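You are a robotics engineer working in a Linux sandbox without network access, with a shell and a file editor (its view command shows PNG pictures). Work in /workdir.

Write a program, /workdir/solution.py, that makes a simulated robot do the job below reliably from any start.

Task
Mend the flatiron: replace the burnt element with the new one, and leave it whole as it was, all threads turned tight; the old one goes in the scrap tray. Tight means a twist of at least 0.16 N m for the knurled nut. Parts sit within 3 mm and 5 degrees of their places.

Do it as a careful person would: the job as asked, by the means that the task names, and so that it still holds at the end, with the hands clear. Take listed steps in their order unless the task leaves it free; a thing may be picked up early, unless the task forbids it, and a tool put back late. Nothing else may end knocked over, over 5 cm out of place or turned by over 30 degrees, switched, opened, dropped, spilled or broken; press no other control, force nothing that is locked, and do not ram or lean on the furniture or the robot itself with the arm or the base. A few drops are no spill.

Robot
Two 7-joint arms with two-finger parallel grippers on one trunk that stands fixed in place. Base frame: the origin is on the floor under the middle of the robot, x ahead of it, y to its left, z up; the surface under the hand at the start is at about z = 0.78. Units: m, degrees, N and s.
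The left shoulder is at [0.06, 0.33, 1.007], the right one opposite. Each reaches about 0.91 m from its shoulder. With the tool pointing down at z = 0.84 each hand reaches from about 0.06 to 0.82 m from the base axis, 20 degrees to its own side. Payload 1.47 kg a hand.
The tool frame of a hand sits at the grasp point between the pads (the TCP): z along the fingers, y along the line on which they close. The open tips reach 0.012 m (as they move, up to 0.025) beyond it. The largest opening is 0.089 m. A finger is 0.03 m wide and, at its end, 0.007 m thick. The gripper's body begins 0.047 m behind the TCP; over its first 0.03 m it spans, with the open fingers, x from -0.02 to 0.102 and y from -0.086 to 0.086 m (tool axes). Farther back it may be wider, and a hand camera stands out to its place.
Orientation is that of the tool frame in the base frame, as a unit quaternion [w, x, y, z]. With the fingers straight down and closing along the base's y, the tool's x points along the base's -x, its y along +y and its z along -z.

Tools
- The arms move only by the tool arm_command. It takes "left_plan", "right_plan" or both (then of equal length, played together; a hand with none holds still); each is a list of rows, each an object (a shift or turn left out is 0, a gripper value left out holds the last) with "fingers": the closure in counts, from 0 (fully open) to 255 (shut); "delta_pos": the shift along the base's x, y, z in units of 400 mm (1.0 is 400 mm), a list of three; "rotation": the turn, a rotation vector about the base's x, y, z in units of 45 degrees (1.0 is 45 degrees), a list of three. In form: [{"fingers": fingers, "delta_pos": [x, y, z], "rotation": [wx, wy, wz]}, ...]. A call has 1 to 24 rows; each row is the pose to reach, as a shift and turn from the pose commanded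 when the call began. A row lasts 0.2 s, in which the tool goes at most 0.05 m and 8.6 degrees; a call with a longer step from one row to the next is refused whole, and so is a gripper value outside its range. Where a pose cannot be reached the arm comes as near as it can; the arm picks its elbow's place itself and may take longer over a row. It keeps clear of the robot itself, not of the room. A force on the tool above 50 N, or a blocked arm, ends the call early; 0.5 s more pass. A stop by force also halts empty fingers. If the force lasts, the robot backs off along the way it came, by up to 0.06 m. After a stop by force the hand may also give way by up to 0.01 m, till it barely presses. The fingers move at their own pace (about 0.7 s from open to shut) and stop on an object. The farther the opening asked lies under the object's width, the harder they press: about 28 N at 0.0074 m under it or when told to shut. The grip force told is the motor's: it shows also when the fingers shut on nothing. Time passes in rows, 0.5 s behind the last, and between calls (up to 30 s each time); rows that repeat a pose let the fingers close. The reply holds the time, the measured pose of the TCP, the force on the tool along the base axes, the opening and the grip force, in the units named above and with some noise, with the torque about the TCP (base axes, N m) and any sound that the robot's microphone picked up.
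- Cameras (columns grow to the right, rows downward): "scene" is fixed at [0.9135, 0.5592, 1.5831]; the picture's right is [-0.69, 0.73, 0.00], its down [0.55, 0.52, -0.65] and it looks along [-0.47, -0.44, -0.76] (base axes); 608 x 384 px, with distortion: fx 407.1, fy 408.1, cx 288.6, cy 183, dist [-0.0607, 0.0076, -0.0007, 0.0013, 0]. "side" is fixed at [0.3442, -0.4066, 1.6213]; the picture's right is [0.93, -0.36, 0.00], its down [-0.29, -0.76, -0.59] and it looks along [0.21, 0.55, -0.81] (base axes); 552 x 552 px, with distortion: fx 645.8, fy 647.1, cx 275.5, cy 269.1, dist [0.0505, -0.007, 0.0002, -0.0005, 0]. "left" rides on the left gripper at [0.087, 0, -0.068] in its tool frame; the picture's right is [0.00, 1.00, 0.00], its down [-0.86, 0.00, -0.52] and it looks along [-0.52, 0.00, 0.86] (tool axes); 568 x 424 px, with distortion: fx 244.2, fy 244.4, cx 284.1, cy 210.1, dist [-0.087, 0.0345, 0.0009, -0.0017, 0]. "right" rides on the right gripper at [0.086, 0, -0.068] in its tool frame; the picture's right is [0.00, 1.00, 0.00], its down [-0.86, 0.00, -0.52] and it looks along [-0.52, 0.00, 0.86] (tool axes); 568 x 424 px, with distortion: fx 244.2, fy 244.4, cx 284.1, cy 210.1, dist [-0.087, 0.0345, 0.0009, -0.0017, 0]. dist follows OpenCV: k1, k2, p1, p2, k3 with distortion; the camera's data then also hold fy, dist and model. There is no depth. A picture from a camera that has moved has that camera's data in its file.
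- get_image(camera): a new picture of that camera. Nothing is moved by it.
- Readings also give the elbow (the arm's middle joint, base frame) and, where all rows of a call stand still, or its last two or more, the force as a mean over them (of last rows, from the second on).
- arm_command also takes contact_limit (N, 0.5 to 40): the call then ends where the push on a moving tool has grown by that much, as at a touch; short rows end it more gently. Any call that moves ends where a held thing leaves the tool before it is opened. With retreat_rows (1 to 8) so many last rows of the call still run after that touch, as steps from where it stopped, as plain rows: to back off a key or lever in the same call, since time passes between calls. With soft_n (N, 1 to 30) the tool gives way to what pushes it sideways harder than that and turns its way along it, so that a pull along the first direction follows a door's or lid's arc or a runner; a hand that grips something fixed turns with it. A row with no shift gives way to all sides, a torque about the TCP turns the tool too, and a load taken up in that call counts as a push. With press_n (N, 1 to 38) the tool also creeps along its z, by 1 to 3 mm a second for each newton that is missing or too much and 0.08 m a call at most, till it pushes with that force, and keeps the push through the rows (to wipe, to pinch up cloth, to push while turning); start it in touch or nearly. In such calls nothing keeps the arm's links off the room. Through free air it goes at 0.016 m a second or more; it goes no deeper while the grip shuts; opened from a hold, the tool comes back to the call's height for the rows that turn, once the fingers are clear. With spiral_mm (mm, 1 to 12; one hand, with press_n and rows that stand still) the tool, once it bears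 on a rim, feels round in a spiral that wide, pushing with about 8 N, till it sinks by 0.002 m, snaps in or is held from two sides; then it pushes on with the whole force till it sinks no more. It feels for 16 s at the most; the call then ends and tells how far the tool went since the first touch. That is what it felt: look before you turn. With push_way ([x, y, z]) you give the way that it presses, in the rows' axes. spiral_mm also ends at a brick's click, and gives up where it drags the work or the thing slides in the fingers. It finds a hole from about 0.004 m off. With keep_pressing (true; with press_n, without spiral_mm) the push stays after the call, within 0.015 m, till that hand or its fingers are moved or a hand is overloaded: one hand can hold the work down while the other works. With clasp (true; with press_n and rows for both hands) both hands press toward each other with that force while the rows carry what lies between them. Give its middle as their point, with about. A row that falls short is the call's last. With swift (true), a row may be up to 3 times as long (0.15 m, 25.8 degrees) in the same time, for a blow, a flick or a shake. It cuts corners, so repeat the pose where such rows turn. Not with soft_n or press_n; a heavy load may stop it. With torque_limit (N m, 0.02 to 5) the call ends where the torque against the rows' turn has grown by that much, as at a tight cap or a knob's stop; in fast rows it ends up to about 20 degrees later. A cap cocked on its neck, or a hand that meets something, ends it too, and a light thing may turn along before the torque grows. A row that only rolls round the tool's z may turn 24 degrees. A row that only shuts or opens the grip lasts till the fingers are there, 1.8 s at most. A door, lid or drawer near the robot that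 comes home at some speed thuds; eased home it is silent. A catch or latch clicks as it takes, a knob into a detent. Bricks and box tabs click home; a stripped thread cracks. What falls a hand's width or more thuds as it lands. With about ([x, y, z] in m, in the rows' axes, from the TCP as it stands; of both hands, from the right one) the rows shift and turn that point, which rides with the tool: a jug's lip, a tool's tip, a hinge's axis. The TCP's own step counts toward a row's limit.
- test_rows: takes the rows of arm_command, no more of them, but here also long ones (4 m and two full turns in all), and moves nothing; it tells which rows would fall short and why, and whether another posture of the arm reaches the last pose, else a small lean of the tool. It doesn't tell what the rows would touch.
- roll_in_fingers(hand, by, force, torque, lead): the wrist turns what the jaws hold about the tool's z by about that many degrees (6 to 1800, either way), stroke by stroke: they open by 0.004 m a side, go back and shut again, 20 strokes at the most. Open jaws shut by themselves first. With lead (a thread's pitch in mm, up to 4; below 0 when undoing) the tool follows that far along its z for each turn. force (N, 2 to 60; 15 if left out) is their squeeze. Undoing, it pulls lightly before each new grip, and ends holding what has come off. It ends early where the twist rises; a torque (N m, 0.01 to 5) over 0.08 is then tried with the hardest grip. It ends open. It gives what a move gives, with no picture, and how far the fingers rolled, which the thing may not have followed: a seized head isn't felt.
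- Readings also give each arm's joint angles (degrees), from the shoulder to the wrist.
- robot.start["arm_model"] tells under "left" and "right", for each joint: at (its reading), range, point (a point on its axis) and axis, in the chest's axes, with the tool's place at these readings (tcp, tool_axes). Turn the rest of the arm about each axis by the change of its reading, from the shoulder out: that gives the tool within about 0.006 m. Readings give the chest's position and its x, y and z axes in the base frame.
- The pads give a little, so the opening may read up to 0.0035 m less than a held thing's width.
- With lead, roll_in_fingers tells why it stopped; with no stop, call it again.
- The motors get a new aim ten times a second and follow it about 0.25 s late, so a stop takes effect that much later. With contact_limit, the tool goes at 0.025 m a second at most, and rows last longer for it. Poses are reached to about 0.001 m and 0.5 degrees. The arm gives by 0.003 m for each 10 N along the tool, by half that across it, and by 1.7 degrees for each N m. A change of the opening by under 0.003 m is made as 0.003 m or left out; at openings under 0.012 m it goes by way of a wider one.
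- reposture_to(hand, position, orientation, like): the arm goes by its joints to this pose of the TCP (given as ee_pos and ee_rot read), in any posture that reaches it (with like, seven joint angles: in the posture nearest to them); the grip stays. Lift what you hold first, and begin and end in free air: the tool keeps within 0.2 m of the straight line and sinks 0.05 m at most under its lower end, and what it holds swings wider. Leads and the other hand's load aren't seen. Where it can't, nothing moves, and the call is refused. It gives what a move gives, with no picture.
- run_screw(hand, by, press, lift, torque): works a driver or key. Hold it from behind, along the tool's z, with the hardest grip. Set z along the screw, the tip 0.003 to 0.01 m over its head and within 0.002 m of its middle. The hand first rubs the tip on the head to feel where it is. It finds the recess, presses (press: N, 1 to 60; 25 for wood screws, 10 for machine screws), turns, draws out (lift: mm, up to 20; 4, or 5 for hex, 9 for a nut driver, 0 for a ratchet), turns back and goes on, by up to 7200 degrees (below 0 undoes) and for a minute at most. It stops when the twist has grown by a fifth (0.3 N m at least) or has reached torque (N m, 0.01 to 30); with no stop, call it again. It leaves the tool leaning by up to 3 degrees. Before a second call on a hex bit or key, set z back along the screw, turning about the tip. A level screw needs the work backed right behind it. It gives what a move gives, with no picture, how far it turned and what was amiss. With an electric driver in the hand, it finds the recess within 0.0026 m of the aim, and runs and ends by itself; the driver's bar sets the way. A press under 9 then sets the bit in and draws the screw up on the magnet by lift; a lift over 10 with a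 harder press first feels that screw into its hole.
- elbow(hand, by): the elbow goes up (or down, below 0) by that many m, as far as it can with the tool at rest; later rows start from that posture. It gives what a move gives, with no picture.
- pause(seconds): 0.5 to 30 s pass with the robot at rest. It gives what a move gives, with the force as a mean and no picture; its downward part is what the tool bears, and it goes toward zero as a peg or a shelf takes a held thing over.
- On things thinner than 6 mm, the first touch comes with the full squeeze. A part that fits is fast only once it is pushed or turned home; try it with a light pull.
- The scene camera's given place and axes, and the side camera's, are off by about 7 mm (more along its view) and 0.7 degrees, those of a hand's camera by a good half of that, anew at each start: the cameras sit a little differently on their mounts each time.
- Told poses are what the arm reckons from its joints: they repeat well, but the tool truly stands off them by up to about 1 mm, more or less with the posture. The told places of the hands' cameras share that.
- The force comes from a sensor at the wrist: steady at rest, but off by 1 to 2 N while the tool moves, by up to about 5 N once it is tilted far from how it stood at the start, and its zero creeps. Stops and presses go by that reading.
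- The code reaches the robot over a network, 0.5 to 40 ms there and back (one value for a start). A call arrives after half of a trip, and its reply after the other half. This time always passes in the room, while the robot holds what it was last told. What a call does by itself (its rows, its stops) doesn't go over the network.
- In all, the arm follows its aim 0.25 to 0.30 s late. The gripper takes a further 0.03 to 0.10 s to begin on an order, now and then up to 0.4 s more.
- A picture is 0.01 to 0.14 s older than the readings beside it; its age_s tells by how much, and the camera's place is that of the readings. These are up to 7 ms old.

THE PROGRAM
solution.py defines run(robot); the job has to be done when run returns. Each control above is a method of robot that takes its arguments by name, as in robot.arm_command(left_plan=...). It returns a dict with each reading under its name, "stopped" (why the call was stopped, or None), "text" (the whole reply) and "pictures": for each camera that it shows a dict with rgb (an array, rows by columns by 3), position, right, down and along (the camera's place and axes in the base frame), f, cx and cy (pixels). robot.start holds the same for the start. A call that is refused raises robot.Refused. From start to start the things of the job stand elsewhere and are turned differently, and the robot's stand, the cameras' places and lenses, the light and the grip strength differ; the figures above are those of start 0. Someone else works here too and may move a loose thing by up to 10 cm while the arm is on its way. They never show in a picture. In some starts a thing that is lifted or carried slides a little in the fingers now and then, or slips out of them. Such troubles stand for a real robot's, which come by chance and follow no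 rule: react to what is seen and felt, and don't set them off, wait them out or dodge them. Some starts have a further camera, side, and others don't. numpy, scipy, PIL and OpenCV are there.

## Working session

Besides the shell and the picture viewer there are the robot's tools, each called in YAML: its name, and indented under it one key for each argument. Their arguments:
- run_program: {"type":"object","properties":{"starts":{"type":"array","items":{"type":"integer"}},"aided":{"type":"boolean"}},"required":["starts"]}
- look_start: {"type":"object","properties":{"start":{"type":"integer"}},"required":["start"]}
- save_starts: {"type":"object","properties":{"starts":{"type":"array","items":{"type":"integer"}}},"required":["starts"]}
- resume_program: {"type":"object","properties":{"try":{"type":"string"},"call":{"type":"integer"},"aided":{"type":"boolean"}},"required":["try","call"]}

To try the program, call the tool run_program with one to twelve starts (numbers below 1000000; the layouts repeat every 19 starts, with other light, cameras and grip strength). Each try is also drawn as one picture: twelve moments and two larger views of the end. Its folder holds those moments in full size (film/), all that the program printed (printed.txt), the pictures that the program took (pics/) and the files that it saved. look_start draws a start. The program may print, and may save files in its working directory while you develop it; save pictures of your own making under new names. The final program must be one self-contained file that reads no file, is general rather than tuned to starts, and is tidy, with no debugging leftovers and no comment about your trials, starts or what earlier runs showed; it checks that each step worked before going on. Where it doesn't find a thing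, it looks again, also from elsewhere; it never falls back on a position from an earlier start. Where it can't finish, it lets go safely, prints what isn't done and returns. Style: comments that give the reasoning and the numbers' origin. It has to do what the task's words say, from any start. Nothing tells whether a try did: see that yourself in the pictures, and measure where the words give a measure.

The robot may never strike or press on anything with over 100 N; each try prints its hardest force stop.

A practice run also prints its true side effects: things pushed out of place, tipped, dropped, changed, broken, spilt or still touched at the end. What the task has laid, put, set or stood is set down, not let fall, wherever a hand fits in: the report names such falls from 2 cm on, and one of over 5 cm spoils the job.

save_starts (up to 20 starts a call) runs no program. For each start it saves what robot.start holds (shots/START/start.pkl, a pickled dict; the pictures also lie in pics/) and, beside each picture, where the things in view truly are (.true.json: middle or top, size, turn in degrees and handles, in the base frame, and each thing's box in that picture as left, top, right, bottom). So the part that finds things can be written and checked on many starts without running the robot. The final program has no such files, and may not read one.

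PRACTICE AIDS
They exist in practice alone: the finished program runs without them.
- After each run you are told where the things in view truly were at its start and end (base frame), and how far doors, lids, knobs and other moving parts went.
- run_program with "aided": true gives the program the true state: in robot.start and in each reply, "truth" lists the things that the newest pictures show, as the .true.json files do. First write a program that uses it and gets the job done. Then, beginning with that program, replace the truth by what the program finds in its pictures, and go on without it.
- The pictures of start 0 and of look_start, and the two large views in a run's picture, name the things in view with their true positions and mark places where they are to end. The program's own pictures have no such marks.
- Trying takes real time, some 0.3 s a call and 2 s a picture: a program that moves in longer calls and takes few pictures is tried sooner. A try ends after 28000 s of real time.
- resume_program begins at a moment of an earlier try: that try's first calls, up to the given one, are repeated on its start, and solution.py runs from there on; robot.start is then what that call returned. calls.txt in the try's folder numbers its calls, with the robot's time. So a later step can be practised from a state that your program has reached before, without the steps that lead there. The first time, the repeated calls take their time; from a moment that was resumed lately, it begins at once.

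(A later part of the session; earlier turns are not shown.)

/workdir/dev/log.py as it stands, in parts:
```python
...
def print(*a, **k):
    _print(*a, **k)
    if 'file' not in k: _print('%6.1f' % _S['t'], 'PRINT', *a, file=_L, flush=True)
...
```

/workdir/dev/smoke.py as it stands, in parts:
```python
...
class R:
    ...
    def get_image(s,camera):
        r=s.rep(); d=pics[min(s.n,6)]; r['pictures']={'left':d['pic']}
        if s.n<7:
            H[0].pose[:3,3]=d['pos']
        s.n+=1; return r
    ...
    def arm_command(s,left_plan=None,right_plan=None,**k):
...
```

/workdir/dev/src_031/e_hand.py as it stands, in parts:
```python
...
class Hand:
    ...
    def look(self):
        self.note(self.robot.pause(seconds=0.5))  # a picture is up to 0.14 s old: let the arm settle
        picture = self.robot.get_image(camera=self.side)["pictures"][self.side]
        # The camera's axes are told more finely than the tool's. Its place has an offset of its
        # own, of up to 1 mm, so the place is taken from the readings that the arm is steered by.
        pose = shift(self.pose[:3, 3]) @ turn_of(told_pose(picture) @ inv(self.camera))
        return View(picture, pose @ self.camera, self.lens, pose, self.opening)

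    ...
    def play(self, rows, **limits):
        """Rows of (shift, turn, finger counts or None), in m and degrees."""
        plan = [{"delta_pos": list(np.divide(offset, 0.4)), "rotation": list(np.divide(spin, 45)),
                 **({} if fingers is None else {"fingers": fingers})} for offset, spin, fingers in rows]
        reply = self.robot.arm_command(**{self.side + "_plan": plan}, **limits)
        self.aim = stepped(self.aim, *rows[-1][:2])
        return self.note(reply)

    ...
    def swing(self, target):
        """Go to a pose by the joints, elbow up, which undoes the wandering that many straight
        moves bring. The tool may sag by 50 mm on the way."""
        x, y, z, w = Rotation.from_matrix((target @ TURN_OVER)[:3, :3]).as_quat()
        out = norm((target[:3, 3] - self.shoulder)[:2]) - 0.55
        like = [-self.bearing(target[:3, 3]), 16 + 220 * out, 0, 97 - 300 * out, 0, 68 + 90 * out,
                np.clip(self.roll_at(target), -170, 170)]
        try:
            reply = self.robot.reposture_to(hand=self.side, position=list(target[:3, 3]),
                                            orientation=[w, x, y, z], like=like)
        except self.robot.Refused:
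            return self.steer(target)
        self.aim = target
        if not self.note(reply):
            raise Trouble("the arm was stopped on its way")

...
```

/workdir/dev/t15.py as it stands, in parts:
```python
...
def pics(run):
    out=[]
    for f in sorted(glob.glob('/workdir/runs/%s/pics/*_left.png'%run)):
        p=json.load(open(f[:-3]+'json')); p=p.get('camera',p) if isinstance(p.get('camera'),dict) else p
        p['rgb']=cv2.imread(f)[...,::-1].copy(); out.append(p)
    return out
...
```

run_program:
  starts: [2012,2013,2014,2015,2016,2017,2018,2019,2020,2021,2022,2023]

```text
start 2012: the program ran to its end; ended at 866 s after 436 calls; force stops 0; side effects: none; picture: runs/031_start2012/film.png
truly, at the start (base frame, m): flatiron base middle [0.683, 0.251, 0.843], turned -79.0 degrees; new element middle [0.683, 0.526, 0.803], turned 55.0 degrees; chrome hood middle [0.683, 0.251, 0.812], turned -79.0 degrees; red flatiron handle middle [0.679, 0.269, 0.853], turned -79.0 degrees; knurled nut middle [0.671, 0.309, 0.894], turned -79.0 degrees; knurled nut middle [0.691, 0.211, 0.894], turned -79.0 degrees; scrap top [0.631, -0.085, 0.784], turned -95.0 degrees; scrap tray middle [0.631, -0.085, 0.791], turned -95.0 degrees
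truly, at the end (base frame, m): flatiron base middle [0.682, 0.252, 0.843], turned -79.0 degrees; new element middle [0.681, 0.253, 0.8], turned -79.0 degrees; chrome hood middle [0.682, 0.252, 0.812], turned -79.0 degrees; red flatiron handle middle [0.678, 0.271, 0.853], turned -80.0 degrees; knurled nut middle [0.671, 0.31, 0.894], turned 101.0 degrees; knurled nut middle [0.689, 0.212, 0.894], turned 105.0 degrees; burnt element middle [0.629, -0.094, 0.792], turned -95.0 degrees; scrap top [0.631, -0.085, 0.784], turned -95.0 degrees; grey silicone mat middle [0.683, 0.251, 0.782], turned -79.0 degrees
The flatiron is mended, and the burnt element is in the scrap tray.

start 2013: the program ran to its end; ended at 886 s after 440 calls; force stops 0; side effects: none; picture: runs/031_start2013/film.png
truly, at the start (base frame, m): flatiron base middle [0.602, 0.23, 0.843], turned -103.0 degrees; new element middle [0.63, 0.565, 0.804], turned 112.0 degrees; chrome hood middle [0.602, 0.23, 0.812], turned -103.0 degrees; red flatiron handle middle [0.607, 0.248, 0.853], turned -103.0 degrees; knurled nut middle [0.616, 0.288, 0.894], turned -103.0 degrees; knurled nut middle [0.593, 0.19, 0.894], turned -103.0 degrees; scrap top [0.63, -0.077, 0.784], turned -92.0 degrees; scrap tray middle [0.63, -0.077, 0.791], turned -92.0 degrees; grey silicone mat middle [0.603, 0.23, 0.782], turned -103.0 degrees; element rest middle [0.66, 0.515, 0.788], turned -71.0 degrees
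truly, at the end (base frame, m): flatiron base middle [0.602, 0.23, 0.843], turned -103.0 degrees; new element middle [0.602, 0.231, 0.8], turned -103.0 degrees; chrome hood middle [0.602, 0.23, 0.812], turned -103.0 degrees; red flatiron handle middle [0.607, 0.249, 0.853], turned -103.0 degrees; knurled nut middle [0.615, 0.288, 0.894], turned 55.0 degrees; knurled nut middle [0.593, 0.191, 0.894], turned 64.0 degrees; burnt element middle [0.63, -0.086, 0.792], turned -92.0 degrees; scrap top [0.63, -0.077, 0.784], turned -92.0 degrees; grey silicone mat middle [0.603, 0.23, 0.782], turned -103.0 degrees; element rest middle [0.66, 0.515, 0.788], turned -71.0 degrees
truly, parts that move: bit case lid turns from 0 (shut) to 165 (open) degrees: -0 at the start, -0 to -0 on the way, -0 at the end; large fibre router front antenna turns from 4 (shut) to 95 (open) degrees: 4.4 at the start, 4.4 to 4.4 on the way, 4.4 at the end
The flatiron is mended, and the burnt element is in the scrap tray.

start 2014: the program ran to its end; ended at 893 s after 439 calls; force stops 0; side effects: none; picture: runs/031_start2014/film.png
truly, at the start (base frame, m): flatiron base middle [0.539, 0.17, 0.843], turned -91.0 degrees; new element middle [0.489, 0.404, 0.8], turned 176.0 degrees; chrome hood middle [0.539, 0.17, 0.812], turned -91.0 degrees; red flatiron handle middle [0.54, 0.189, 0.853], turned -91.0 degrees; knurled nut middle [0.54, 0.23, 0.894], turned -91.0 degrees; knurled nut middle [0.538, 0.13, 0.894], turned -91.0 degrees; scrap top [0.537, -0.113, 0.784], turned -91.0 degrees; scrap tray middle [0.537, -0.113, 0.791], turned -91.0 degrees; grey silicone mat middle [0.539, 0.17, 0.782], turned -91.0 degrees; element rest middle [0.553, 0.438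, 0.788], turned -65.0 degrees
truly, at the end (base frame, m): flatiron base middle [0.539, 0.172, 0.843], turned -92.0 degrees; new element middle [0.54, 0.172, 0.8], turned -92.0 degrees; chrome hood middle [0.539, 0.171, 0.812], turned -93.0 degrees; red flatiron handle middle [0.54, 0.192, 0.853], turned -92.0 degrees; knurled nut middle [0.541, 0.231, 0.894], turned 79.0 degrees; knurled nut middle [0.537, 0.132, 0.894], turned 93.0 degrees; burnt element middle [0.537, -0.123, 0.792], turned -91.0 degrees; scrap top [0.537, -0.113, 0.784], turned -91.0 degrees; element rest middle [0.553, 0.438, 0.788], turned -65.0 degrees; grey silicone mat middle [0.539, 0.171, 0.782], turned -91.0 degrees
truly, parts that move: large fibre router front antenna turns from 4 (shut) to 95 (open) degrees: 4.4 at the start, 4.4 to 4.4 on the way, 4.4 at the end
The flatiron is mended, and the burnt element is in the scrap tray.

start 2015: the program ran to its end; ended at 865 s after 438 calls; force stops 0; side effects: none; picture: runs/031_start2015/film.png
truly, at the start (base frame, m): flatiron base middle [0.667, 0.179, 0.843], turned -81.0 degrees; new element middle [0.609, 0.426, 0.801], turned 139.0 degrees; chrome hood middle [0.667, 0.179, 0.812], turned -81.0 degrees; red flatiron handle middle [0.664, 0.198, 0.853], turned -81.0 degrees; knurled nut middle [0.657, 0.238, 0.894], turned -81.0 degrees; knurled nut middle [0.674, 0.139, 0.894], turned -81.0 degrees; scrap top [0.628, -0.099, 0.784], turned -80.0 degrees; scrap tray middle [0.628, -0.099, 0.791], turned -80.0 degrees; grey silicone mat middle [0.667, 0.179, 0.782], turned -81.0 degrees
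truly, at the end (base frame, m): flatiron base middle [0.667, 0.181, 0.843], turned -81.0 degrees; new element middle [0.667, 0.181, 0.8], turned -81.0 degrees; chrome hood middle [0.667, 0.181, 0.812], turned -81.0 degrees; red flatiron handle middle [0.664, 0.2, 0.853], turned -81.0 degrees; knurled nut middle [0.657, 0.239, 0.894], turned 102.0 degrees; knurled nut middle [0.673, 0.141, 0.894], turned 106.0 degrees; burnt element middle [0.63, -0.108, 0.792], turned -79.0 degrees; scrap top [0.628, -0.099, 0.784], turned -80.0 degrees; element rest middle [0.666, 0.492, 0.788], turned -87.0 degrees
truly, parts that move: large fibre router front antenna turns from 4 (shut) to 95 (open) degrees: 4.4 at the start, 4.4 to 4.4 on the way, 4.4 at the end
The flatiron is mended, and the burnt element is in the scrap tray.

start 2016: the program ran to its end; ended at 1157 s after 573 calls; force stops 0; side effects: none; picture: runs/031_start2016/film.png
truly, at the start (base frame, m): flatiron base middle [0.731, 0.202, 0.843], turned -93.0 degrees; new element middle [0.701, 0.558, 0.804], turned 164.0 degrees; chrome hood middle [0.731, 0.202, 0.812], turned -93.0 degrees; red flatiron handle middle [0.732, 0.221, 0.853], turned -93.0 degrees; knurled nut middle [0.734, 0.262, 0.894], turned -93.0 degrees; knurled nut middle [0.729, 0.162, 0.894], turned -93.0 degrees; scrap top [0.692, -0.136, 0.784], turned -76.0 degrees
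truly, at the end (base frame, m): flatiron base middle [0.713, 0.205, 0.843], turned -93.0 degrees; new element middle [0.713, 0.206, 0.8], turned -93.0 degrees; chrome hood middle [0.713, 0.205, 0.812], turned -94.0 degrees; red flatiron handle middle [0.715, 0.224, 0.853], turned -93.0 degrees; knurled nut middle [0.717, 0.265, 0.894], turned 61.0 degrees; knurled nut middle [0.711, 0.165, 0.894], turned 87.0 degrees; burnt element middle [0.694, -0.14, 0.792], turned -76.0 degrees; scrap top [0.692, -0.136, 0.784], turned -76.0 degrees
truly, parts that move: large fibre router front antenna turns from 4 (shut) to 95 (open) degrees: 4.4 at the start, 4.4 to 4.4 on the way, 4.4 at the end
nut: it slipped out of the fingers
pressure plate: it slipped out of the fingers
nut: it slid past the thread, and has been turned over
The flatiron is mended, and the burnt element is in the scrap tray.

start 2017: the program ran to its end; ended at 897 s after 448 calls; force stops 0; side effects: none; picture: runs/031_start2017/film.png
truly, at the start (base frame, m): flatiron base middle [0.607, 0.152, 0.843], turned -104.0 degrees; new element middle [0.554, 0.41, 0.798], turned 114.0 degrees; chrome hood middle [0.607, 0.152, 0.812], turned -104.0 degrees; red flatiron handle middle [0.612, 0.171, 0.853], turned -104.0 degrees; knurled nut middle [0.621, 0.21, 0.894], turned -104.0 degrees; knurled nut middle [0.598, 0.113, 0.894], turned -104.0 degrees; scrap top [0.538, -0.157, 0.784], turned -98.0 degrees; scrap tray middle [0.538, -0.157, 0.791], turned -98.0 degrees; grey silicone mat middle [0.607, 0.152, 0.782], turned -104.0 degrees; element rest middle [0.621, 0.443, 0.788], turned -73.0 degrees
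truly, at the end (base frame, m): flatiron base middle [0.607, 0.153, 0.843], turned -104.0 degrees; new element middle [0.608, 0.154, 0.8], turned -104.0 degrees; chrome hood middle [0.607, 0.152, 0.812], turned -104.0 degrees; red flatiron handle middle [0.612, 0.172, 0.853], turned -104.0 degrees; knurled nut middle [0.621, 0.21, 0.894], turned 56.0 degrees; knurled nut middle [0.598, 0.113, 0.894], turned 68.0 degrees; burnt element middle [0.536, -0.167, 0.792], turned -98.0 degrees; scrap top [0.538, -0.157, 0.784], turned -98.0 degrees; element rest middle [0.621, 0.443, 0.788], turned -73.0 degrees; grey silicone mat middle [0.607, 0.152, 0.782], turned -104.0 degrees
The flatiron is mended, and the burnt element is in the scrap tray.

start 2018: the program ran to its end; ended at 903 s after 455 calls; force stops 0; side effects: none; picture: runs/031_start2018/film.png
truly, at the start (base frame, m): flatiron base middle [0.624, 0.218, 0.843], turned -89.0 degrees; new element middle [0.584, 0.477, 0.802], turned 145.0 degrees; chrome hood middle [0.624, 0.218, 0.812], turned -89.0 degrees; red flatiron handle middle [0.624, 0.237, 0.853], turned -89.0 degrees; knurled nut middle [0.623, 0.278, 0.894], turned -89.0 degrees; knurled nut middle [0.624, 0.178, 0.894], turned -89.0 degrees; scrap top [0.636, -0.054, 0.784], turned -98.0 degrees; element rest middle [0.619, 0.487, 0.788], turned -75.0 degrees; grey silicone mat middle [0.624, 0.218, 0.782], turned -89.0 degrees; scrap tray middle [0.636, -0.054, 0.791], turned -98.0 degrees
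truly, at the end (base frame, m): flatiron base middle [0.623, 0.22, 0.843], turned -91.0 degrees; new element middle [0.622, 0.221, 0.8], turned -90.0 degrees; chrome hood middle [0.623, 0.22, 0.812], turned -91.0 degrees; red flatiron handle middle [0.623, 0.239, 0.853], turned -91.0 degrees; knurled nut middle [0.623, 0.279, 0.894], turned 82.0 degrees; knurled nut middle [0.622, 0.179, 0.894], turned 85.0 degrees; burnt element middle [0.635, -0.061, 0.792], turned -98.0 degrees; scrap top [0.636, -0.054, 0.784], turned -98.0 degrees; element rest middle [0.619, 0.487, 0.788], turned -75.0 degrees; grey silicone mat middle [0.624, 0.218, 0.782], turned -89.0 degrees
truly, parts that move: large fibre router front antenna turns from 4 (shut) to 95 (open) degrees: 4.4 at the start, 4.4 to 4.4 on the way, 4.4 at the end
The flatiron is mended, and the burnt element is in the scrap tray.

start 2019: the program ran to its end; ended at 1301 s after 552 calls; force stops 0; side effects: di handle on the floor; picture: runs/031_start2019/film.png
truly, at the start (base frame, m): flatiron base middle [0.641, 0.145, 0.843], turned -61.0 degrees; new element middle [0.641, 0.389, 0.805], turned -32.0 degrees; chrome hood middle [0.641, 0.145, 0.812], turned -61.0 degrees; red flatiron handle middle [0.632, 0.161, 0.853], turned -61.0 degrees; knurled nut middle [0.613, 0.197, 0.894], turned -61.0 degrees; knurled nut middle [0.661, 0.109, 0.894], turned -61.0 degrees; scrap top [0.655, -0.186, 0.784], turned -82.0 degrees
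truly, at the end (base frame, m): flatiron base middle [0.641, 0.145, 0.843], turned -62.0 degrees; new element middle [0.641, 0.145, 0.8], turned -62.0 degrees; chrome hood middle [0.642, 0.144, 0.812], turned -61.0 degrees; red flatiron handle middle [0.337, 0.245, 0.013], turned 62.0 degrees; knurled nut middle [0.705, 0.285, 0.786], turned 161.0 degrees; knurled nut middle [0.727, 0.48, 0.786], turned 45.0 degrees; burnt element middle [0.66, -0.204, 0.792], turned -82.0 degrees; scrap top [0.655, -0.186, 0.784], turned -82.0 degrees; element rest middle [0.646, 0.423, 0.788], turned -79.0 degrees
truly, parts that move: bit case lid turns from 0 (shut) to 165 (open) degrees: -0 at the start, -0 to -0 on the way, -0 at the end
handle: it slipped out of the fingers
handle: it slipped out of the fingers
handle: the fingers did not get round it
handle: the fingers did not get round it
handle: the fingers did not get round it
handle: the fingers did not get round it
handle: the fingers did not get round it
handle: the fingers did not get round it
handle: the fingers did not get round it
handle: the fingers did not get round it
Stopped: the handle could not be put in its place. Not done: fitting the handle, screwing a nut on, screwing a nut on.

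start 2020: the program ran to its end; ended at 925 s after 472 calls; force stops 0; side effects: none; picture: runs/031_start2020/film.png
truly, at the start (base frame, m): flatiron base middle [0.712, 0.124, 0.843], turned -100.0 degrees; new element middle [0.737, 0.375, 0.804], turned -126.0 degrees; chrome hood middle [0.712, 0.124, 0.812], turned -100.0 degrees; red flatiron handle middle [0.715, 0.143, 0.853], turned -100.0 degrees; knurled nut middle [0.722, 0.183, 0.894], turned -100.0 degrees; knurled nut middle [0.705, 0.084, 0.894], turned -100.0 degrees; scrap top [0.741, -0.152, 0.784], turned -90.0 degrees; scrap tray middle [0.741, -0.152, 0.791], turned -90.0 degrees
truly, at the end (base frame, m): flatiron base middle [0.695, 0.13, 0.843], turned -100.0 degrees; new element middle [0.695, 0.131, 0.8], turned -100.0 degrees; chrome hood middle [0.695, 0.13, 0.812], turned -100.0 degrees; red flatiron handle middle [0.699, 0.15, 0.853], turned -100.0 degrees; knurled nut middle [0.705, 0.189, 0.894], turned 71.0 degrees; knurled nut middle [0.687, 0.091, 0.894], turned 78.0 degrees; burnt element middle [0.742, -0.158, 0.792], turned -90.0 degrees; scrap top [0.741, -0.152, 0.784], turned -90.0 degrees
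The flatiron is mended, and the burnt element is in the scrap tray.

start 2021: the program ran to its end; ended at 964 s after 486 calls; force stops 0; side effects: none; picture: runs/031_start2021/film.png
truly, at the start (base frame, m): flatiron base middle [0.611, 0.102, 0.843], turned -74.0 degrees; new element middle [0.651, 0.438, 0.8], turned 149.0 degrees; chrome hood middle [0.611, 0.102, 0.812], turned -74.0 degrees; red flatiron handle middle [0.606, 0.12, 0.853], turned -74.0 degrees; knurled nut middle [0.595, 0.159, 0.894], turned -74.0 degrees; knurled nut middle [0.623, 0.063, 0.894], turned -74.0 degrees; scrap top [0.641, -0.238, 0.784], turned -85.0 degrees
truly, at the end (base frame, m): flatiron base middle [0.613, 0.103, 0.843], turned -74.0 degrees; new element middle [0.613, 0.103, 0.8], turned -74.0 degrees; chrome hood middle [0.614, 0.103, 0.812], turned -74.0 degrees; red flatiron handle middle [0.608, 0.122, 0.853], turned -74.0 degrees; knurled nut middle [0.597, 0.16, 0.894], turned 133.0 degrees; knurled nut middle [0.624, 0.064, 0.894], turned 137.0 degrees; burnt element middle [0.644, -0.255, 0.792], turned -85.0 degrees; scrap top [0.641, -0.238, 0.784], turned -85.0 degrees; element rest middle [0.7, 0.416, 0.788], turned -90.0 degrees
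truly, parts that move: large fibre router front antenna turns from 4 (shut) to 95 (open) degrees: 4.4 at the start, 4.4 to 4.4 on the way, 4.4 at the end
hood: it slipped out of the fingers
The flatiron is mended, and the burnt element is in the scrap tray.

start 2022: the program ran to its end; ended at 872 s after 440 calls; force stops 0; side effects: none; picture: runs/031_start2022/film.png
truly, at the start (base frame, m): flatiron base middle [0.641, 0.2, 0.843], turned -99.0 degrees; new element middle [0.615, 0.516, 0.804], turned 161.0 degrees; chrome hood middle [0.641, 0.2, 0.812], turned -99.0 degrees; red flatiron handle middle [0.644, 0.218, 0.853], turned -99.0 degrees; knurled nut middle [0.65, 0.259, 0.894], turned -99.0 degrees; knurled nut middle [0.635, 0.16, 0.894], turned -99.0 degrees; scrap top [0.603, -0.07, 0.784], turned -89.0 degrees; scrap tray middle [0.603, -0.07, 0.791], turned -89.0 degrees; grey silicone mat middle [0.641, 0.2, 0.782], turned -99.0 degrees
truly, at the end (base frame, m): flatiron base middle [0.641, 0.2, 0.843], turned -99.0 degrees; new element middle [0.642, 0.201, 0.8], turned -99.0 degrees; chrome hood middle [0.642, 0.2, 0.812], turned -99.0 degrees; red flatiron handle middle [0.644, 0.22, 0.853], turned -99.0 degrees; knurled nut middle [0.65, 0.259, 0.894], turned 68.0 degrees; knurled nut middle [0.635, 0.16, 0.894], turned 60.0 degrees; burnt element middle [0.603, -0.08, 0.792], turned -89.0 degrees; scrap top [0.603, -0.071, 0.784], turned -89.0 degrees; grey silicone mat middle [0.641, 0.2, 0.782], turned -99.0 degrees; element rest middle [0.665, 0.488, 0.788], turned -73.0 degrees
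The flatiron is mended, and the burnt element is in the scrap tray.

start 2023: the program ran to its end; ended at 955 s after 471 calls; force stops 0; side effects: none; picture: runs/031_start2023/film.png
truly, at the start (base frame, m): flatiron base middle [0.586, 0.191, 0.843], turned -70.0 degrees; new element middle [0.592, 0.486, 0.805], turned -62.0 degrees; chrome hood middle [0.586, 0.191, 0.812], turned -70.0 degrees; red flatiron handle middle [0.58, 0.209, 0.853], turned -70.0 degrees; knurled nut middle [0.566, 0.247, 0.894], turned -70.0 degrees; knurled nut middle [0.6, 0.153, 0.894], turned -70.0 degrees; scrap top [0.547, -0.097, 0.784], turned -88.0 degrees; scrap tray middle [0.547, -0.097, 0.791], turned -88.0 degrees; grey silicone mat middle [0.586, 0.191, 0.782], turned -70.0 degrees
truly, at the end (base frame, m): flatiron base middle [0.587, 0.192, 0.843], turned -70.0 degrees; new element middle [0.588, 0.192, 0.8], turned -70.0 degrees; chrome hood middle [0.588, 0.192, 0.812], turned -70.0 degrees; red flatiron handle middle [0.581, 0.211, 0.853], turned -70.0 degrees; knurled nut middle [0.567, 0.248, 0.894], turned 125.0 degrees; knurled nut middle [0.601, 0.154, 0.894], turned 157.0 degrees; burnt element middle [0.547, -0.107, 0.792], turned -88.0 degrees; scrap top [0.547, -0.097, 0.784], turned -88.0 degrees; grey silicone mat middle [0.586, 0.192, 0.782], turned -70.0 degrees; element rest middle [0.633, 0.482, 0.788], turned -95.0 degrees
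truly, parts that move: large fibre router front antenna turns from 4 (shut) to 95 (open) degrees: 4.4 at the start, 4.4 to 4.4 on the way, 4.4 at the end; bit case lid turns from 0 (shut) to 165 (open) degrees: -0 at the start, -0 to -0 on the way, -0 at the end
nut: it slipped out of the fingers
The flatiron is mended, and the burnt element is in the scrap tray.
```

```bash
cd /workdir; ls runs/031_start2019/pics/*.png | xargs -n1 basename | sed 's/_left.png//' | tr '\n' ' '; echo; awk '{print $1,$2,$4}' runs/031_start2019/calls.txt | sed 's/arm_command/A/;s/reposture_to/R/;s/get_image/I/;s/pause/p/' | sed -n 250,420p | tr '\n' ';'
```

```text
000 000_right.png 000_scene.png 000_side.png 006 010 014 018 021 025 029 033 039 043 076 087 093 121 132 138 146 156 161 171 182 187 198 209 213 218 230 241 246 251 256 266 271 282 285 290 300 304 312 314 320 329 333 342 345 350 358 362 365 369 382 385 388 392 395 400 411 414 417 421 424 429 440 443 446 449 452 457 468 471 474 477 480 485 495 498 501 504 507 512 523 526 529 532 535 540 551 554 557 560 563 568 579 582 585 588 591 596 
250 525.2 A;251 526.3 p;252 526.3 I;253 532.4 A;254 533.9 A;255 535.5 A;256 537.6 A;257 539.0 A;258 542.1 A;259 545.3 A;260 546.3 p;261 546.4 I;262 548.2 A;263 550.0 A;264 551.0 p;265 551.0 I;266 556.1 A;267 557.8 A;268 558.9 A;269 560.3 A;270 561.8 A;271 562.8 A;272 563.8 p;273 563.9 I;274 565.4 p;275 565.4 I;276 567.2 A;277 571.4 R;278 572.6 A;279 573.6 p;280 573.6 I;281 578.9 A;282 580.5 A;283 582.2 A;284 584.3 A;285 585.7 A;286 588.7 A;287 591.6 A;288 592.6 p;289 592.7 I;290 595.6 A;291 597.4 A;292 598.4 p;293 598.4 I;294 602.7 A;295 604.3 A;296 605.6 A;297 606.7 A;298 608.1 A;299 609.0 A;300 610.1 p;301 610.1 I;302 611.4 A;303 612.4 p;304 612.4 I;305 613.9 A;306 616.3 R;307 617.5 A;308 618.5 p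;309 618.5 I;310 624.0 A;311 625.4 A;312 627.5 A;313 628.7 A;314 630.0 A;315 631.2 A;316 632.2 p;317 632.2 I;318 635.4 R;319 636.4 p;320 636.4 I;321 639.5 R;322 640.5 p;323 640.5 I;324 662.9 R;325 664.1 A;326 665.1 p;327 665.1 I;328 666.6 A;329 668.0 R;330 669.1 A;331 674.5 A;332 676.0 A;333 677.4 A;334 679.6 A;335 680.9 A;336 682.2 A;337 684.3 R;338 685.3 p;339 685.4 I;340 688.5 R;341 689.5 p;342 689.5 I;343 692.6 R;344 693.6 p;345 693.6 I;346 712.8 R;347 713.8 p;348 713.8 I;349 716.2 R;350 717.2 p;351 717.2 I;352 750.2 R;353 751.4 A;354 752.4 p;355 752.4 I;356 754.0 A;357 757.8 R;358 758.9 A;359 764.3 A;360 766.0 A;361 766.9 A;362 768.3 A;363 769.3 A;364 774.9 R;365 775.9 p;366 775.9 I;367 779.0 R;368 780.0 p;369 780.1 I;370 783.2 R;371 784.2 p;372 784.2 I;373 805.4 R;374 806.4 p;375 806.4 I;376 813.2 R;377 814.3 p;378 814.3 I;379 847.6 R;380 848.8 A;381 849.8 p;382 849.8 I;383 851.3 A;384 853.4 R;385 854.6 A;386 860.0 A;387 860.7 A;388 861.8 A;389 863.2 A;390 864.3 A;391 865.5 R;392 866.5 p;393 866.6 I;394 869.7 R;395 870.7 p;396 870.7 I;397 873.8 R;398 874.8 p;399 874.8 I;400 877.4 R;401 878.4 p;402 878.5 I;403 885.2 R;404 886.3 p;405 886.3 I;406 919.0 R;407 920.2 A;408 921.2 p;409 921.3 I;410 922.9 A;411 925.2 R;412 926.4 A;413 931.6 A;414 932.3 A;415 933.4 A;416 935.0 A;417 936.1 A;418 937.6 R;419 938.6 p;420 938.7 I;
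```

View /workdir/runs/031_start2019/film.png

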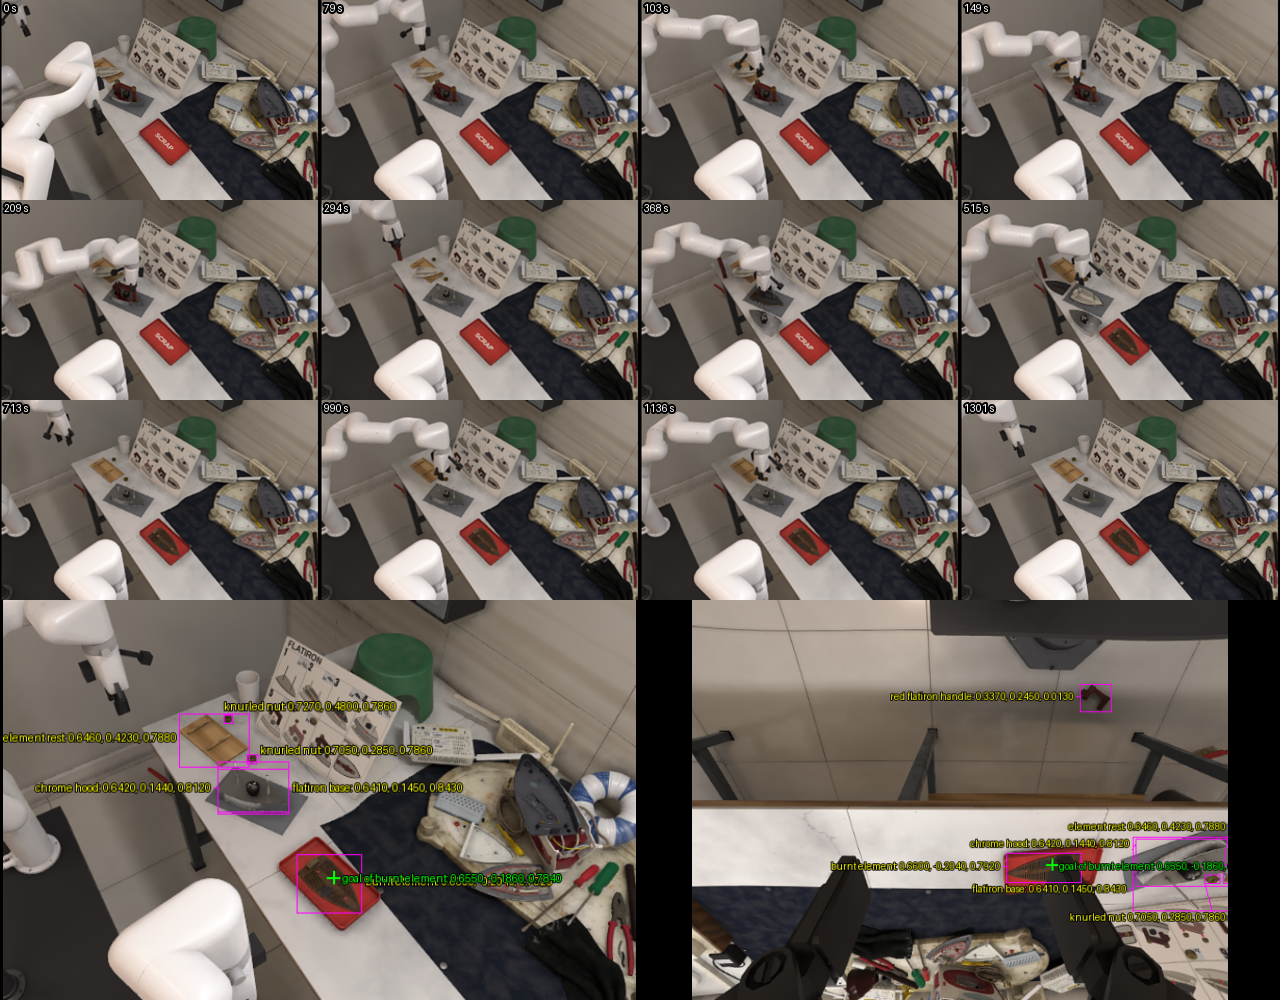

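```bash
cd /workdir && python3 -c "
import cv2,numpy as np
ims=[cv2.imread('runs/031_start2019/pics/%03d_left.png'%n) for n in (320,329,333,342,345,350,358,362,365)]
for im,n in zip(ims,(320,329,333,342,345,350,358,362,365)): cv2.putText(im,str(n),(5,20),0,.7,(0,0,255),2)
cv2.imwrite('dev/tmp_2019.png',np.vstack([np.hstack(ims[i:i+3]) for i in (0,3,6)]))
"; grep -c . runs/031_start2019/calls.txt; grep -n get_image runs/031_start2019/calls.txt | wc -l; ls runs/031_start2019/pics/*_left.png | wc -l
```

```text
552
98
99
```

View /workdir/dev/tmp_2019.png

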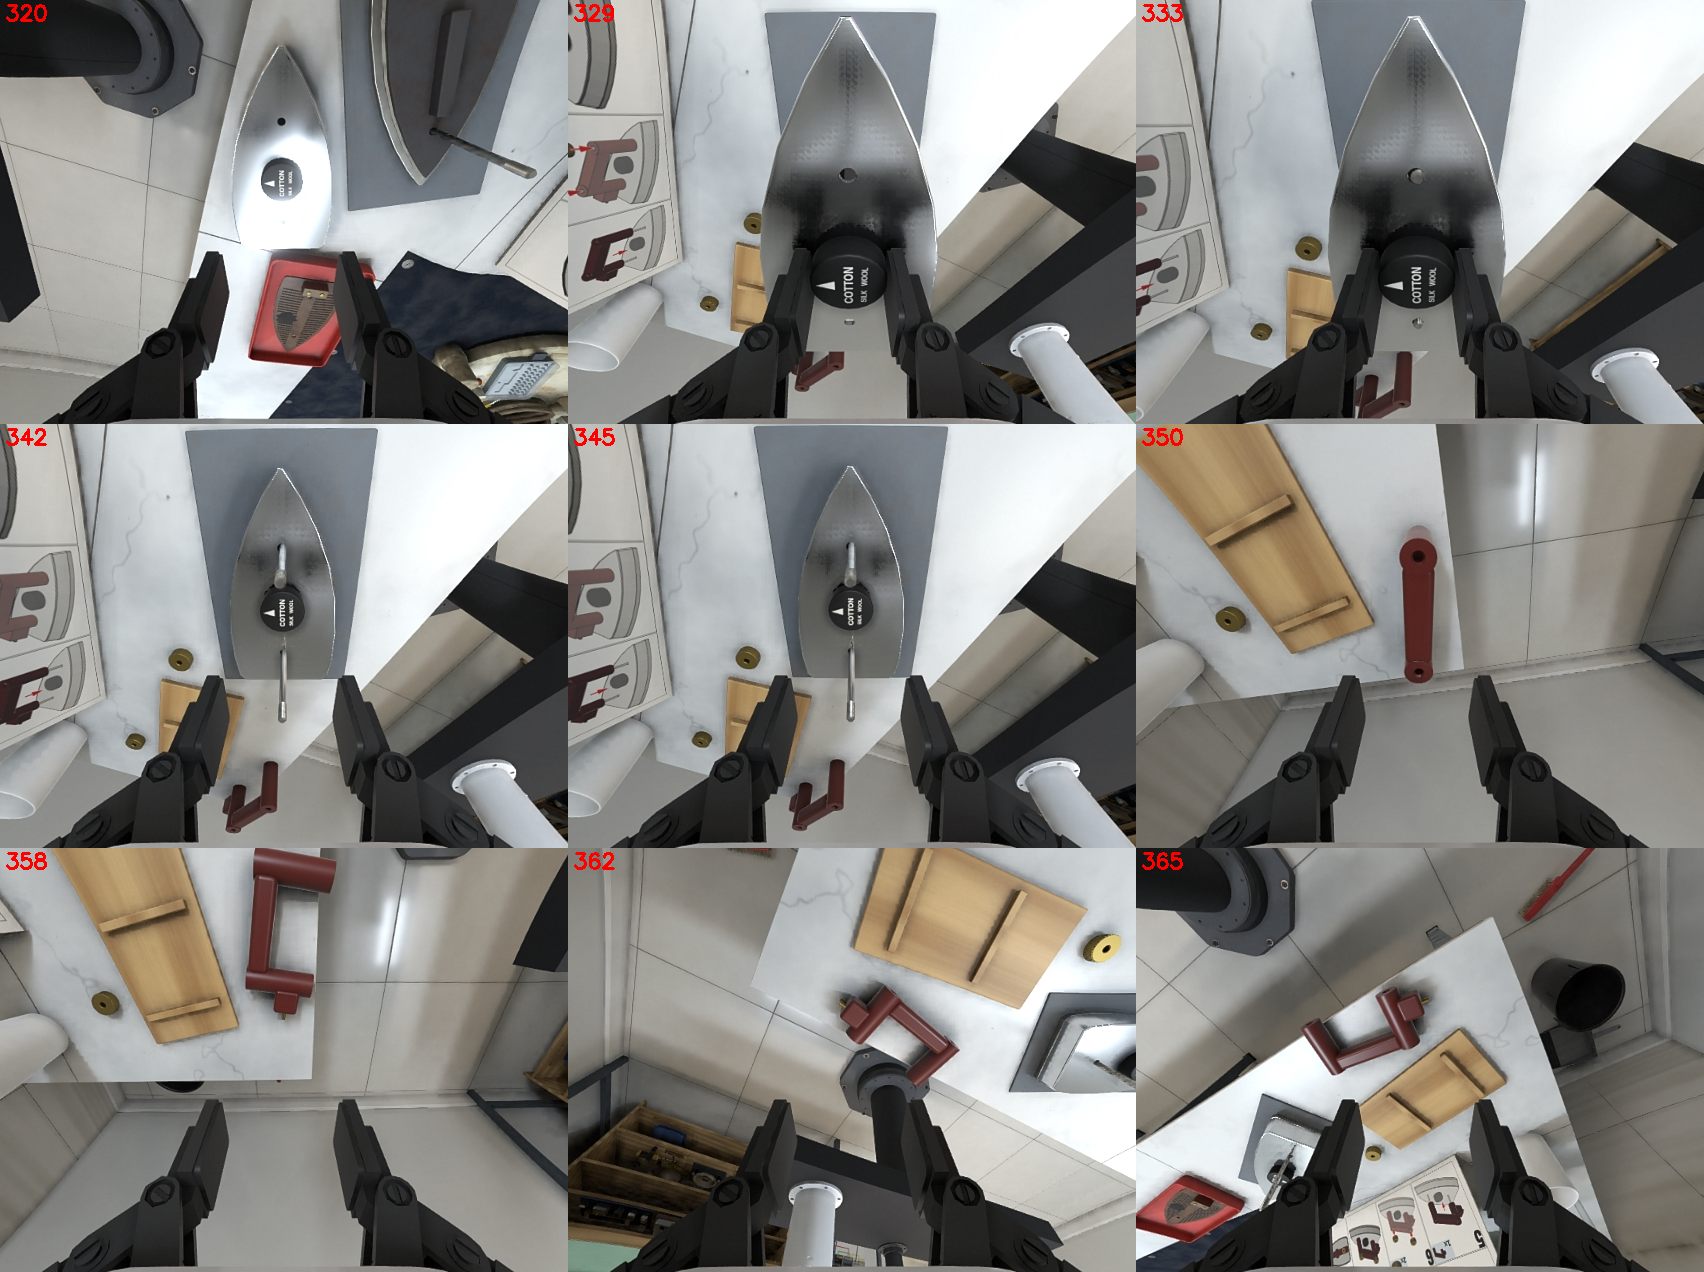

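```bash
cd /workdir && python3 -c "
import cv2,numpy as np
N=(369,382,385,388)
ims=[cv2.imread('runs/031_start2019/pics/%03d_left.png'%n) for n in N]
for im,n in zip(ims,N): cv2.putText(im,str(n),(5,20),0,.7,(0,0,255),2)
cv2.imwrite('dev/tmp_2019.png',np.vstack([np.hstack(ims[i:i+2]) for i in (0,2)]))
"; cat dev/x_drop.py dev/x_d3.py; cat dev/log.py
```

```text
# ======== fault injection: drop parts on purpose to exercise the recovery ========
_R = {'rng': None, 'n': {}, 'plan': {}}
_pick0, _lift0 = Job.pick, Job.lift
def _let_go(job, rows=()):
    h = job.hand; h.empty = -np.inf
    try: h.play([(o, STILL, h.counts(GAPE)) for o in rows] or [(STILL, STILL, h.counts(GAPE))] * 2)
    except Slipped: pass
    raise Slipped('INJECTED')
def _put_down(job, part, pose, pitch=0, roll=0, above=0.01):
    h = job.hand
    _lift0(job, part.carry_height); t = pose @ part.usual
    t = h.nearest(t @ shift(0, 0, -0.02) @ turn(roll * X) @ turn(pitch * Y) @ shift(0, 0, 0.02))
    job.travel(at_height(t, part.carry_height)); h.slide(stepped(t, above * Z), touch=4); _let_go(job)
def scenario(job, part, kind):
    rng, h, I = _R['rng'], job.hand, job.iron.pose
    _log('SCENARIO', kind, part.shape.name); _print('SCENARIO', kind, part.shape.name)
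    if kind == 'real':
        room = part.carry_height - h.aim[2, 3]; path = min(0.008 + rng.exponential(0.04), 0.2); _log('path %.3f room %.3f' % (path, room))
        if path < room: _lift0(job, h.aim[2, 3] + path); _let_go(job, [0.003 * Z, 0.006 * Z, 0.01 * Z])
        _lift0(job, part.carry_height)
        other = job.scrap_pose() if part is job.burnt else part.spot if norm((h.aim - I)[:2, 3]) < 0.09 and part.spot is not None else job.seat_of(part)
        w = unit((other @ part.usual - h.aim)[:3, 3] * [1, 1, 0]); h.steer(h.nearest(stepped(h.aim, w * (path - room)))); w *= 0.01; _let_go(job, [w, 2 * w, 3 * w])
    if kind == 'lift':
        room = part.carry_height - h.aim[2, 3]; up = rng.uniform(0.015, max(room, 0.02))
        _lift0(job, h.aim[2, 3] + up); _let_go(job, [0.005 * Z, 0.01 * Z, 0.015 * Z])
    if kind == 'carry':
        _lift0(job, part.carry_height)
        other = job.scrap_pose() if part is job.burnt else part.spot if norm((h.aim - I)[:2, 3]) < 0.09 and part.spot is not None else job.seat_of(part)
        d = (other @ part.usual - h.aim)[:3, 3] * [1, 1, 0]; f = rng.uniform(0.1, 0.9)
        t = stepped(h.aim, d * f) @ turn(rng.uniform(-1, 1) * (20 if part.shape is NUT else 4) * Y)
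        h.steer(h.nearest(t)); w = unit(d) * 0.015; _let_go(job, [w, 2 * w, 3 * w])
    side = np.sign(carry(inv(I), h.shoulder)[1]); out = lambda p: flat(*p, h.bearing(p))
    if kind == 'heel': _put_down(job, part, I @ flat(-0.106, rng.uniform(-.02, .02), 0, 180), 10, 0, 0.02)
    if kind == 'side': _put_down(job, part, I @ flat(rng.uniform(-.05, .0), side * 0.069, 0, side * 90 + (0 if abs(h.roll_at(I @ flat(0, side * .069, 0, side * 90))) < 160 else 25 * side)), 0, 0, 0.025)
    if kind == 'hood': _put_down(job, part, I @ flat(rng.uniform(-.035, -.025), side * 0.034, 0.034, -side * 90), -35, 0, 0.012)
    if kind == 'rim': _put_down(job, part, out(part.spot[:3, 3]) @ turn(rng.uniform(-40, 40) * Z), -68, 0, 0.03)
    if kind == 'topple': _put_down(job, part, part.spot, 0, rng.choice([-28, 28]), 0.012)
    if kind == 'tray': _put_down(job, part, out(carry(job.tray.pose, [rng.uniform(-.08, .08), rng.uniform(-.04, .04), .004])), 0, 0, 0.03)
def pick(self, part):
    if _R['rng'] is None:
        _R['rng'] = np.random.default_rng(int(self.robot.start['pictures']['left']['rgb'].sum())); _R['plan'] = make_plan(self, _R['rng'])
    todo = _R['plan'].get((part, self.burnt in self.stack or part is self.burnt))
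    if todo:
        def lift(job, height):
            Job.lift = _lift0
            if part.grip is not part.usual or (todo[0] in ('heel', 'side', 'hood', 'rim', 'topple', 'tray') and False): return _lift0(job, height)
            scenario(job, part, todo.pop(0))
        Job.lift = lift
    try: _pick0(self, part)
    finally: Job.lift = _lift0
Job.pick = pick
def make_plan(job, rng):
    keys = [(p, True) for p in job.nuts + job.covers + [job.burnt]] + [(p, False) for p in job.nuts + job.covers + [job.new]]
    return {keys[k]: ['real'] for k in rng.choice(12, 3, False, np.array([2, 2, 1, .5, .5, .5, 1, 1, 1.5, 1, 1, 2]) / 14)}


# ======== development logging (not part of the final program) ========
import pickle, time, traceback
np.set_printoptions(suppress=True, precision=2, linewidth=220)
_L = open('log.txt', 'w'); _S = {'t': 0, 'n': 0, 'truth': [], 'd': 0, 'job': None}
def _log(*a): print('%6.1f' % _S['t'], '  ' * _S['d'], *a, file=_L, flush=True)
def _ps(T):
    e = Rotation.from_matrix(T[:3, :3]).as_euler('ZYX', degrees=True)
    return '(%.1f %.1f %.1f | %.1f %.1f %.1f)' % (*(T[:3, 3] * 1000), *e)
_print = print
def print(*a, **k):
    _print(*a, **k)
    if 'file' not in k: _print('%6.1f' % _S['t'], 'PRINT', *a, file=_L, flush=True)
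_note = Hand.note
def note(self, r):
    _S['t'] = r['time_s']; self.reply = r
    if r.get('truth') is not None: _S['truth'] = r['truth']['things'] if isinstance(r['truth'], dict) else r['truth']
    aim = getattr(self, 'aim', np.eye(4))
    try: return _note(self, r)
    finally:
        s = self.side
        if not r.get('pictures') or s not in r['pictures']:
            _log('  .', _ps(self.pose), 'lag', ((self.pose - aim)[:3, 3] * 1000).round(1), 'F', np.array(r[s + '_force']), 'tz', self.twist, 'op %.1f' % (self.opening * 1000), r[s + '_grasp_force'],
                 'q', np.array(r[s + '_joint angles']).round().astype(int)[[0, 2, 6]], (self.stopped or '')[:110].replace('(left hand)', ''),
                 *[l for l in r.get('text', '').split('\n') if 'sound' in l or 'heard' in l or 'short' in l])
Hand.note = note
_look = Hand.look
def look(self):
    robot, before, got = self.robot, self.pose, []
    class Spy:
        pause = staticmethod(robot.pause)
        def get_image(_, **k): got.append(robot.get_image(**k)); return got[0]
    self.robot = Spy(); v = _look(self); self.robot = robot; r = got[0]; _S['n'] += 1; v.n = _S['n']
    if r.get('truth') is not None: _S['truth'] = r['truth']['things'] if isinstance(r['truth'], dict) else r['truth']
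    pic = dict(r['pictures'][self.side]); pic['rgb'] = cv2.imencode('.png', pic['rgb'])[1]
    j = _S['job']
    pickle.dump({'pic': pic, 'hand': v.hand, 'told': v.told, 'opening': self.opening, 'truth': _S['truth'], 'lens': self.lens.error, 't': _S['t'],
                 'iron': j.iron.pose, 'stack': [(p.shape.name, p.seat.copy()) for p in j.stack], 'aside': [(p.shape.name, p.pose) for p in j.aside],
                 'held': j.held and (j.held.shape.name, j.hold)}, open('v%03d.pkl' % v.n, 'wb'))
    _log('look', v.n); return v
Hand.look = look
_NAMES = {'iron': ('flatiron base', 9.5, 59), 'hood': ('chrome hood', 9.5, 20), 'handle': ('red flatiron handle', -9.5, 35), 'nut': ('knurled nut', 0, 6),
          'pressure plate': ('plate', 17.5, 10), 'new element': ('new element', 8.5, 8), 'burnt element': ('burnt', 8.5, 8), 'scrap tray': ('scrap tray', 0, 11), 'mat': ('mat', 0, 2)}
def _err(t):
    n, x, z = _NAMES[t.shape.name]; c = carry(t.pose, [x * MM, 0, z * MM])
    T = sorted([u for u in _S['truth'] if n in u['name'] and 'centre' in u], key=lambda u: norm(c - u['centre']))
    return 'ERR %s yaw %.1f tilt %s' % (((c - T[0]['centre']) * 1000).round(1), wrap(yaw_of(t.pose) - T[0]['yaw']), T[0].get('tilt')) if T else ''
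_best = best_fit
def best_fit(shape, guesses, doubt, views, others=(), reach=4 * MM, *a):
    t = _best(shape, guesses, doubt, views, others, reach, *a)
    _log('FIT', t.shape.name, [v.n for v in views], 'g%d score %.2f tone %.2f seen %d' % (len(guesses), t.score, t.tone(views, others), t.seen), _ps(t.pose), _err(t)); return t
def _wrap(name, after=None):
    f = getattr(Job, name)
    def g(self, *a, **k):
        _S['job'] = self
        _log(name.upper(), *[x.shape.name for x in a[:1] if isinstance(x, Thing)]); _S['d'] += 1; c = time.process_time()
        try:
            r = f(self, *a, **k)
            if after: _log('=>', after(self, r), 'cpu %.1f' % (time.process_time() - c))
            return r
        finally: _S['d'] -= 1
    setattr(Job, name, g)
for _n in 'hunt find grasp release pick park mount transfer unscrew fasten withdraw'.split(): _wrap(_n)
_wrap('calibrate', lambda j, r: 'lens %s iron %s %.2f %.2f %s' % (_ps(j.hand.lens.error), _ps(j.iron.pose), j.iron.score, j.mat.score, _err(j.iron)))
_wrap('measure_hold', lambda j, r: 'hold - nominal ' + _ps(j.held.grip @ j.hold))
_wrap('plan', lambda j, r: 'front %.3f left %.3f ' % (j.table.front, j.table.left) + ' '.join(_ps(p.spot) for p in j.nuts + j.covers))
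_cg = Job.choose_grip
def choose_grip(self, part):
    g = _cg(self, part); k = int(np.argmin([np.abs(x - g).max() for x in part.grips_as_it_lies()])) or -(g is not part.usual)
    if k: _log('GRIP', k, _ps(g), '->', _ps(part.pose @ g))
    return g
Job.choose_grip = choose_grip
for _n in 'screw_on tighten draw_in lay'.split(): _wrap(_n, lambda j, r: r)
_run = run
def run(robot):
    try: _run(robot)
    except Exception: _log(traceback.format_exc()); _print(traceback.format_exc()[-300:])
    _print('end t', _S['t'], 'pictures', _S['n'])
```

View /workdir/dev/tmp_2019.png

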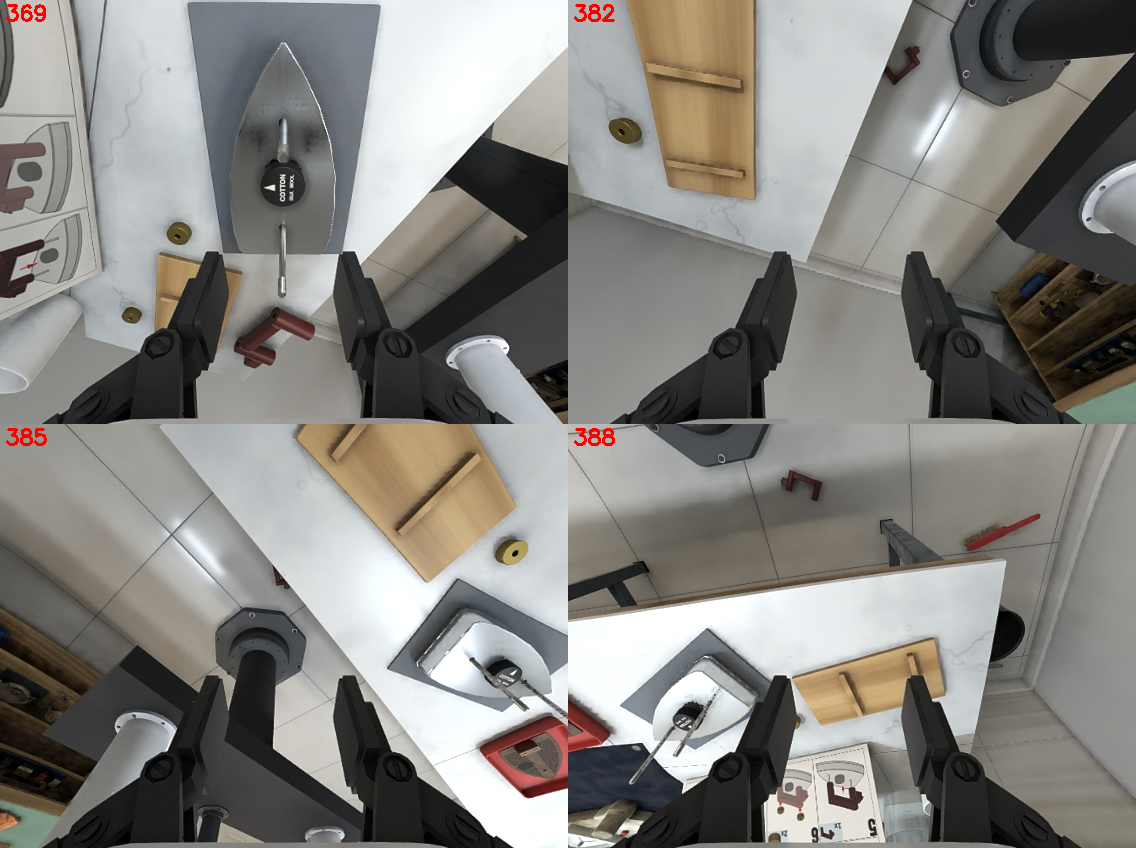

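```bash
cd /workdir && cat > solution.py <<'E'
import numpy as np
def run(robot):
    def show(r,tag):
        T=r.get('truth') or []
        T=T['things'] if isinstance(T,dict) else T
        print(tag,r['time_s'],r['left_ee_pos'],r['left_ee_rot'],'F',r['left_force'],'op',r['left_opening'],r['left_grasp_force'],r.get('stopped'),[(t.get('centre'),t.get('yaw'),t.get('tilt')) for t in T if 'handle' in t['name']])
    show(robot.start,'start'); print(robot.start.get('text'))
    show(robot.get_image(camera='left'),'pic'); robot.get_image(camera='scene')
    show(robot.arm_command(left_plan=[{'fingers':255}]*2),'shut')
    for k in range(5):
        show(robot.arm_command(left_plan=[{'delta_pos':[0,0,0.0125*i]} for i in (1,2,3,3)]),'up')
        show(robot.get_image(camera='left'),'pic')
E
```

```text
(no output)
```

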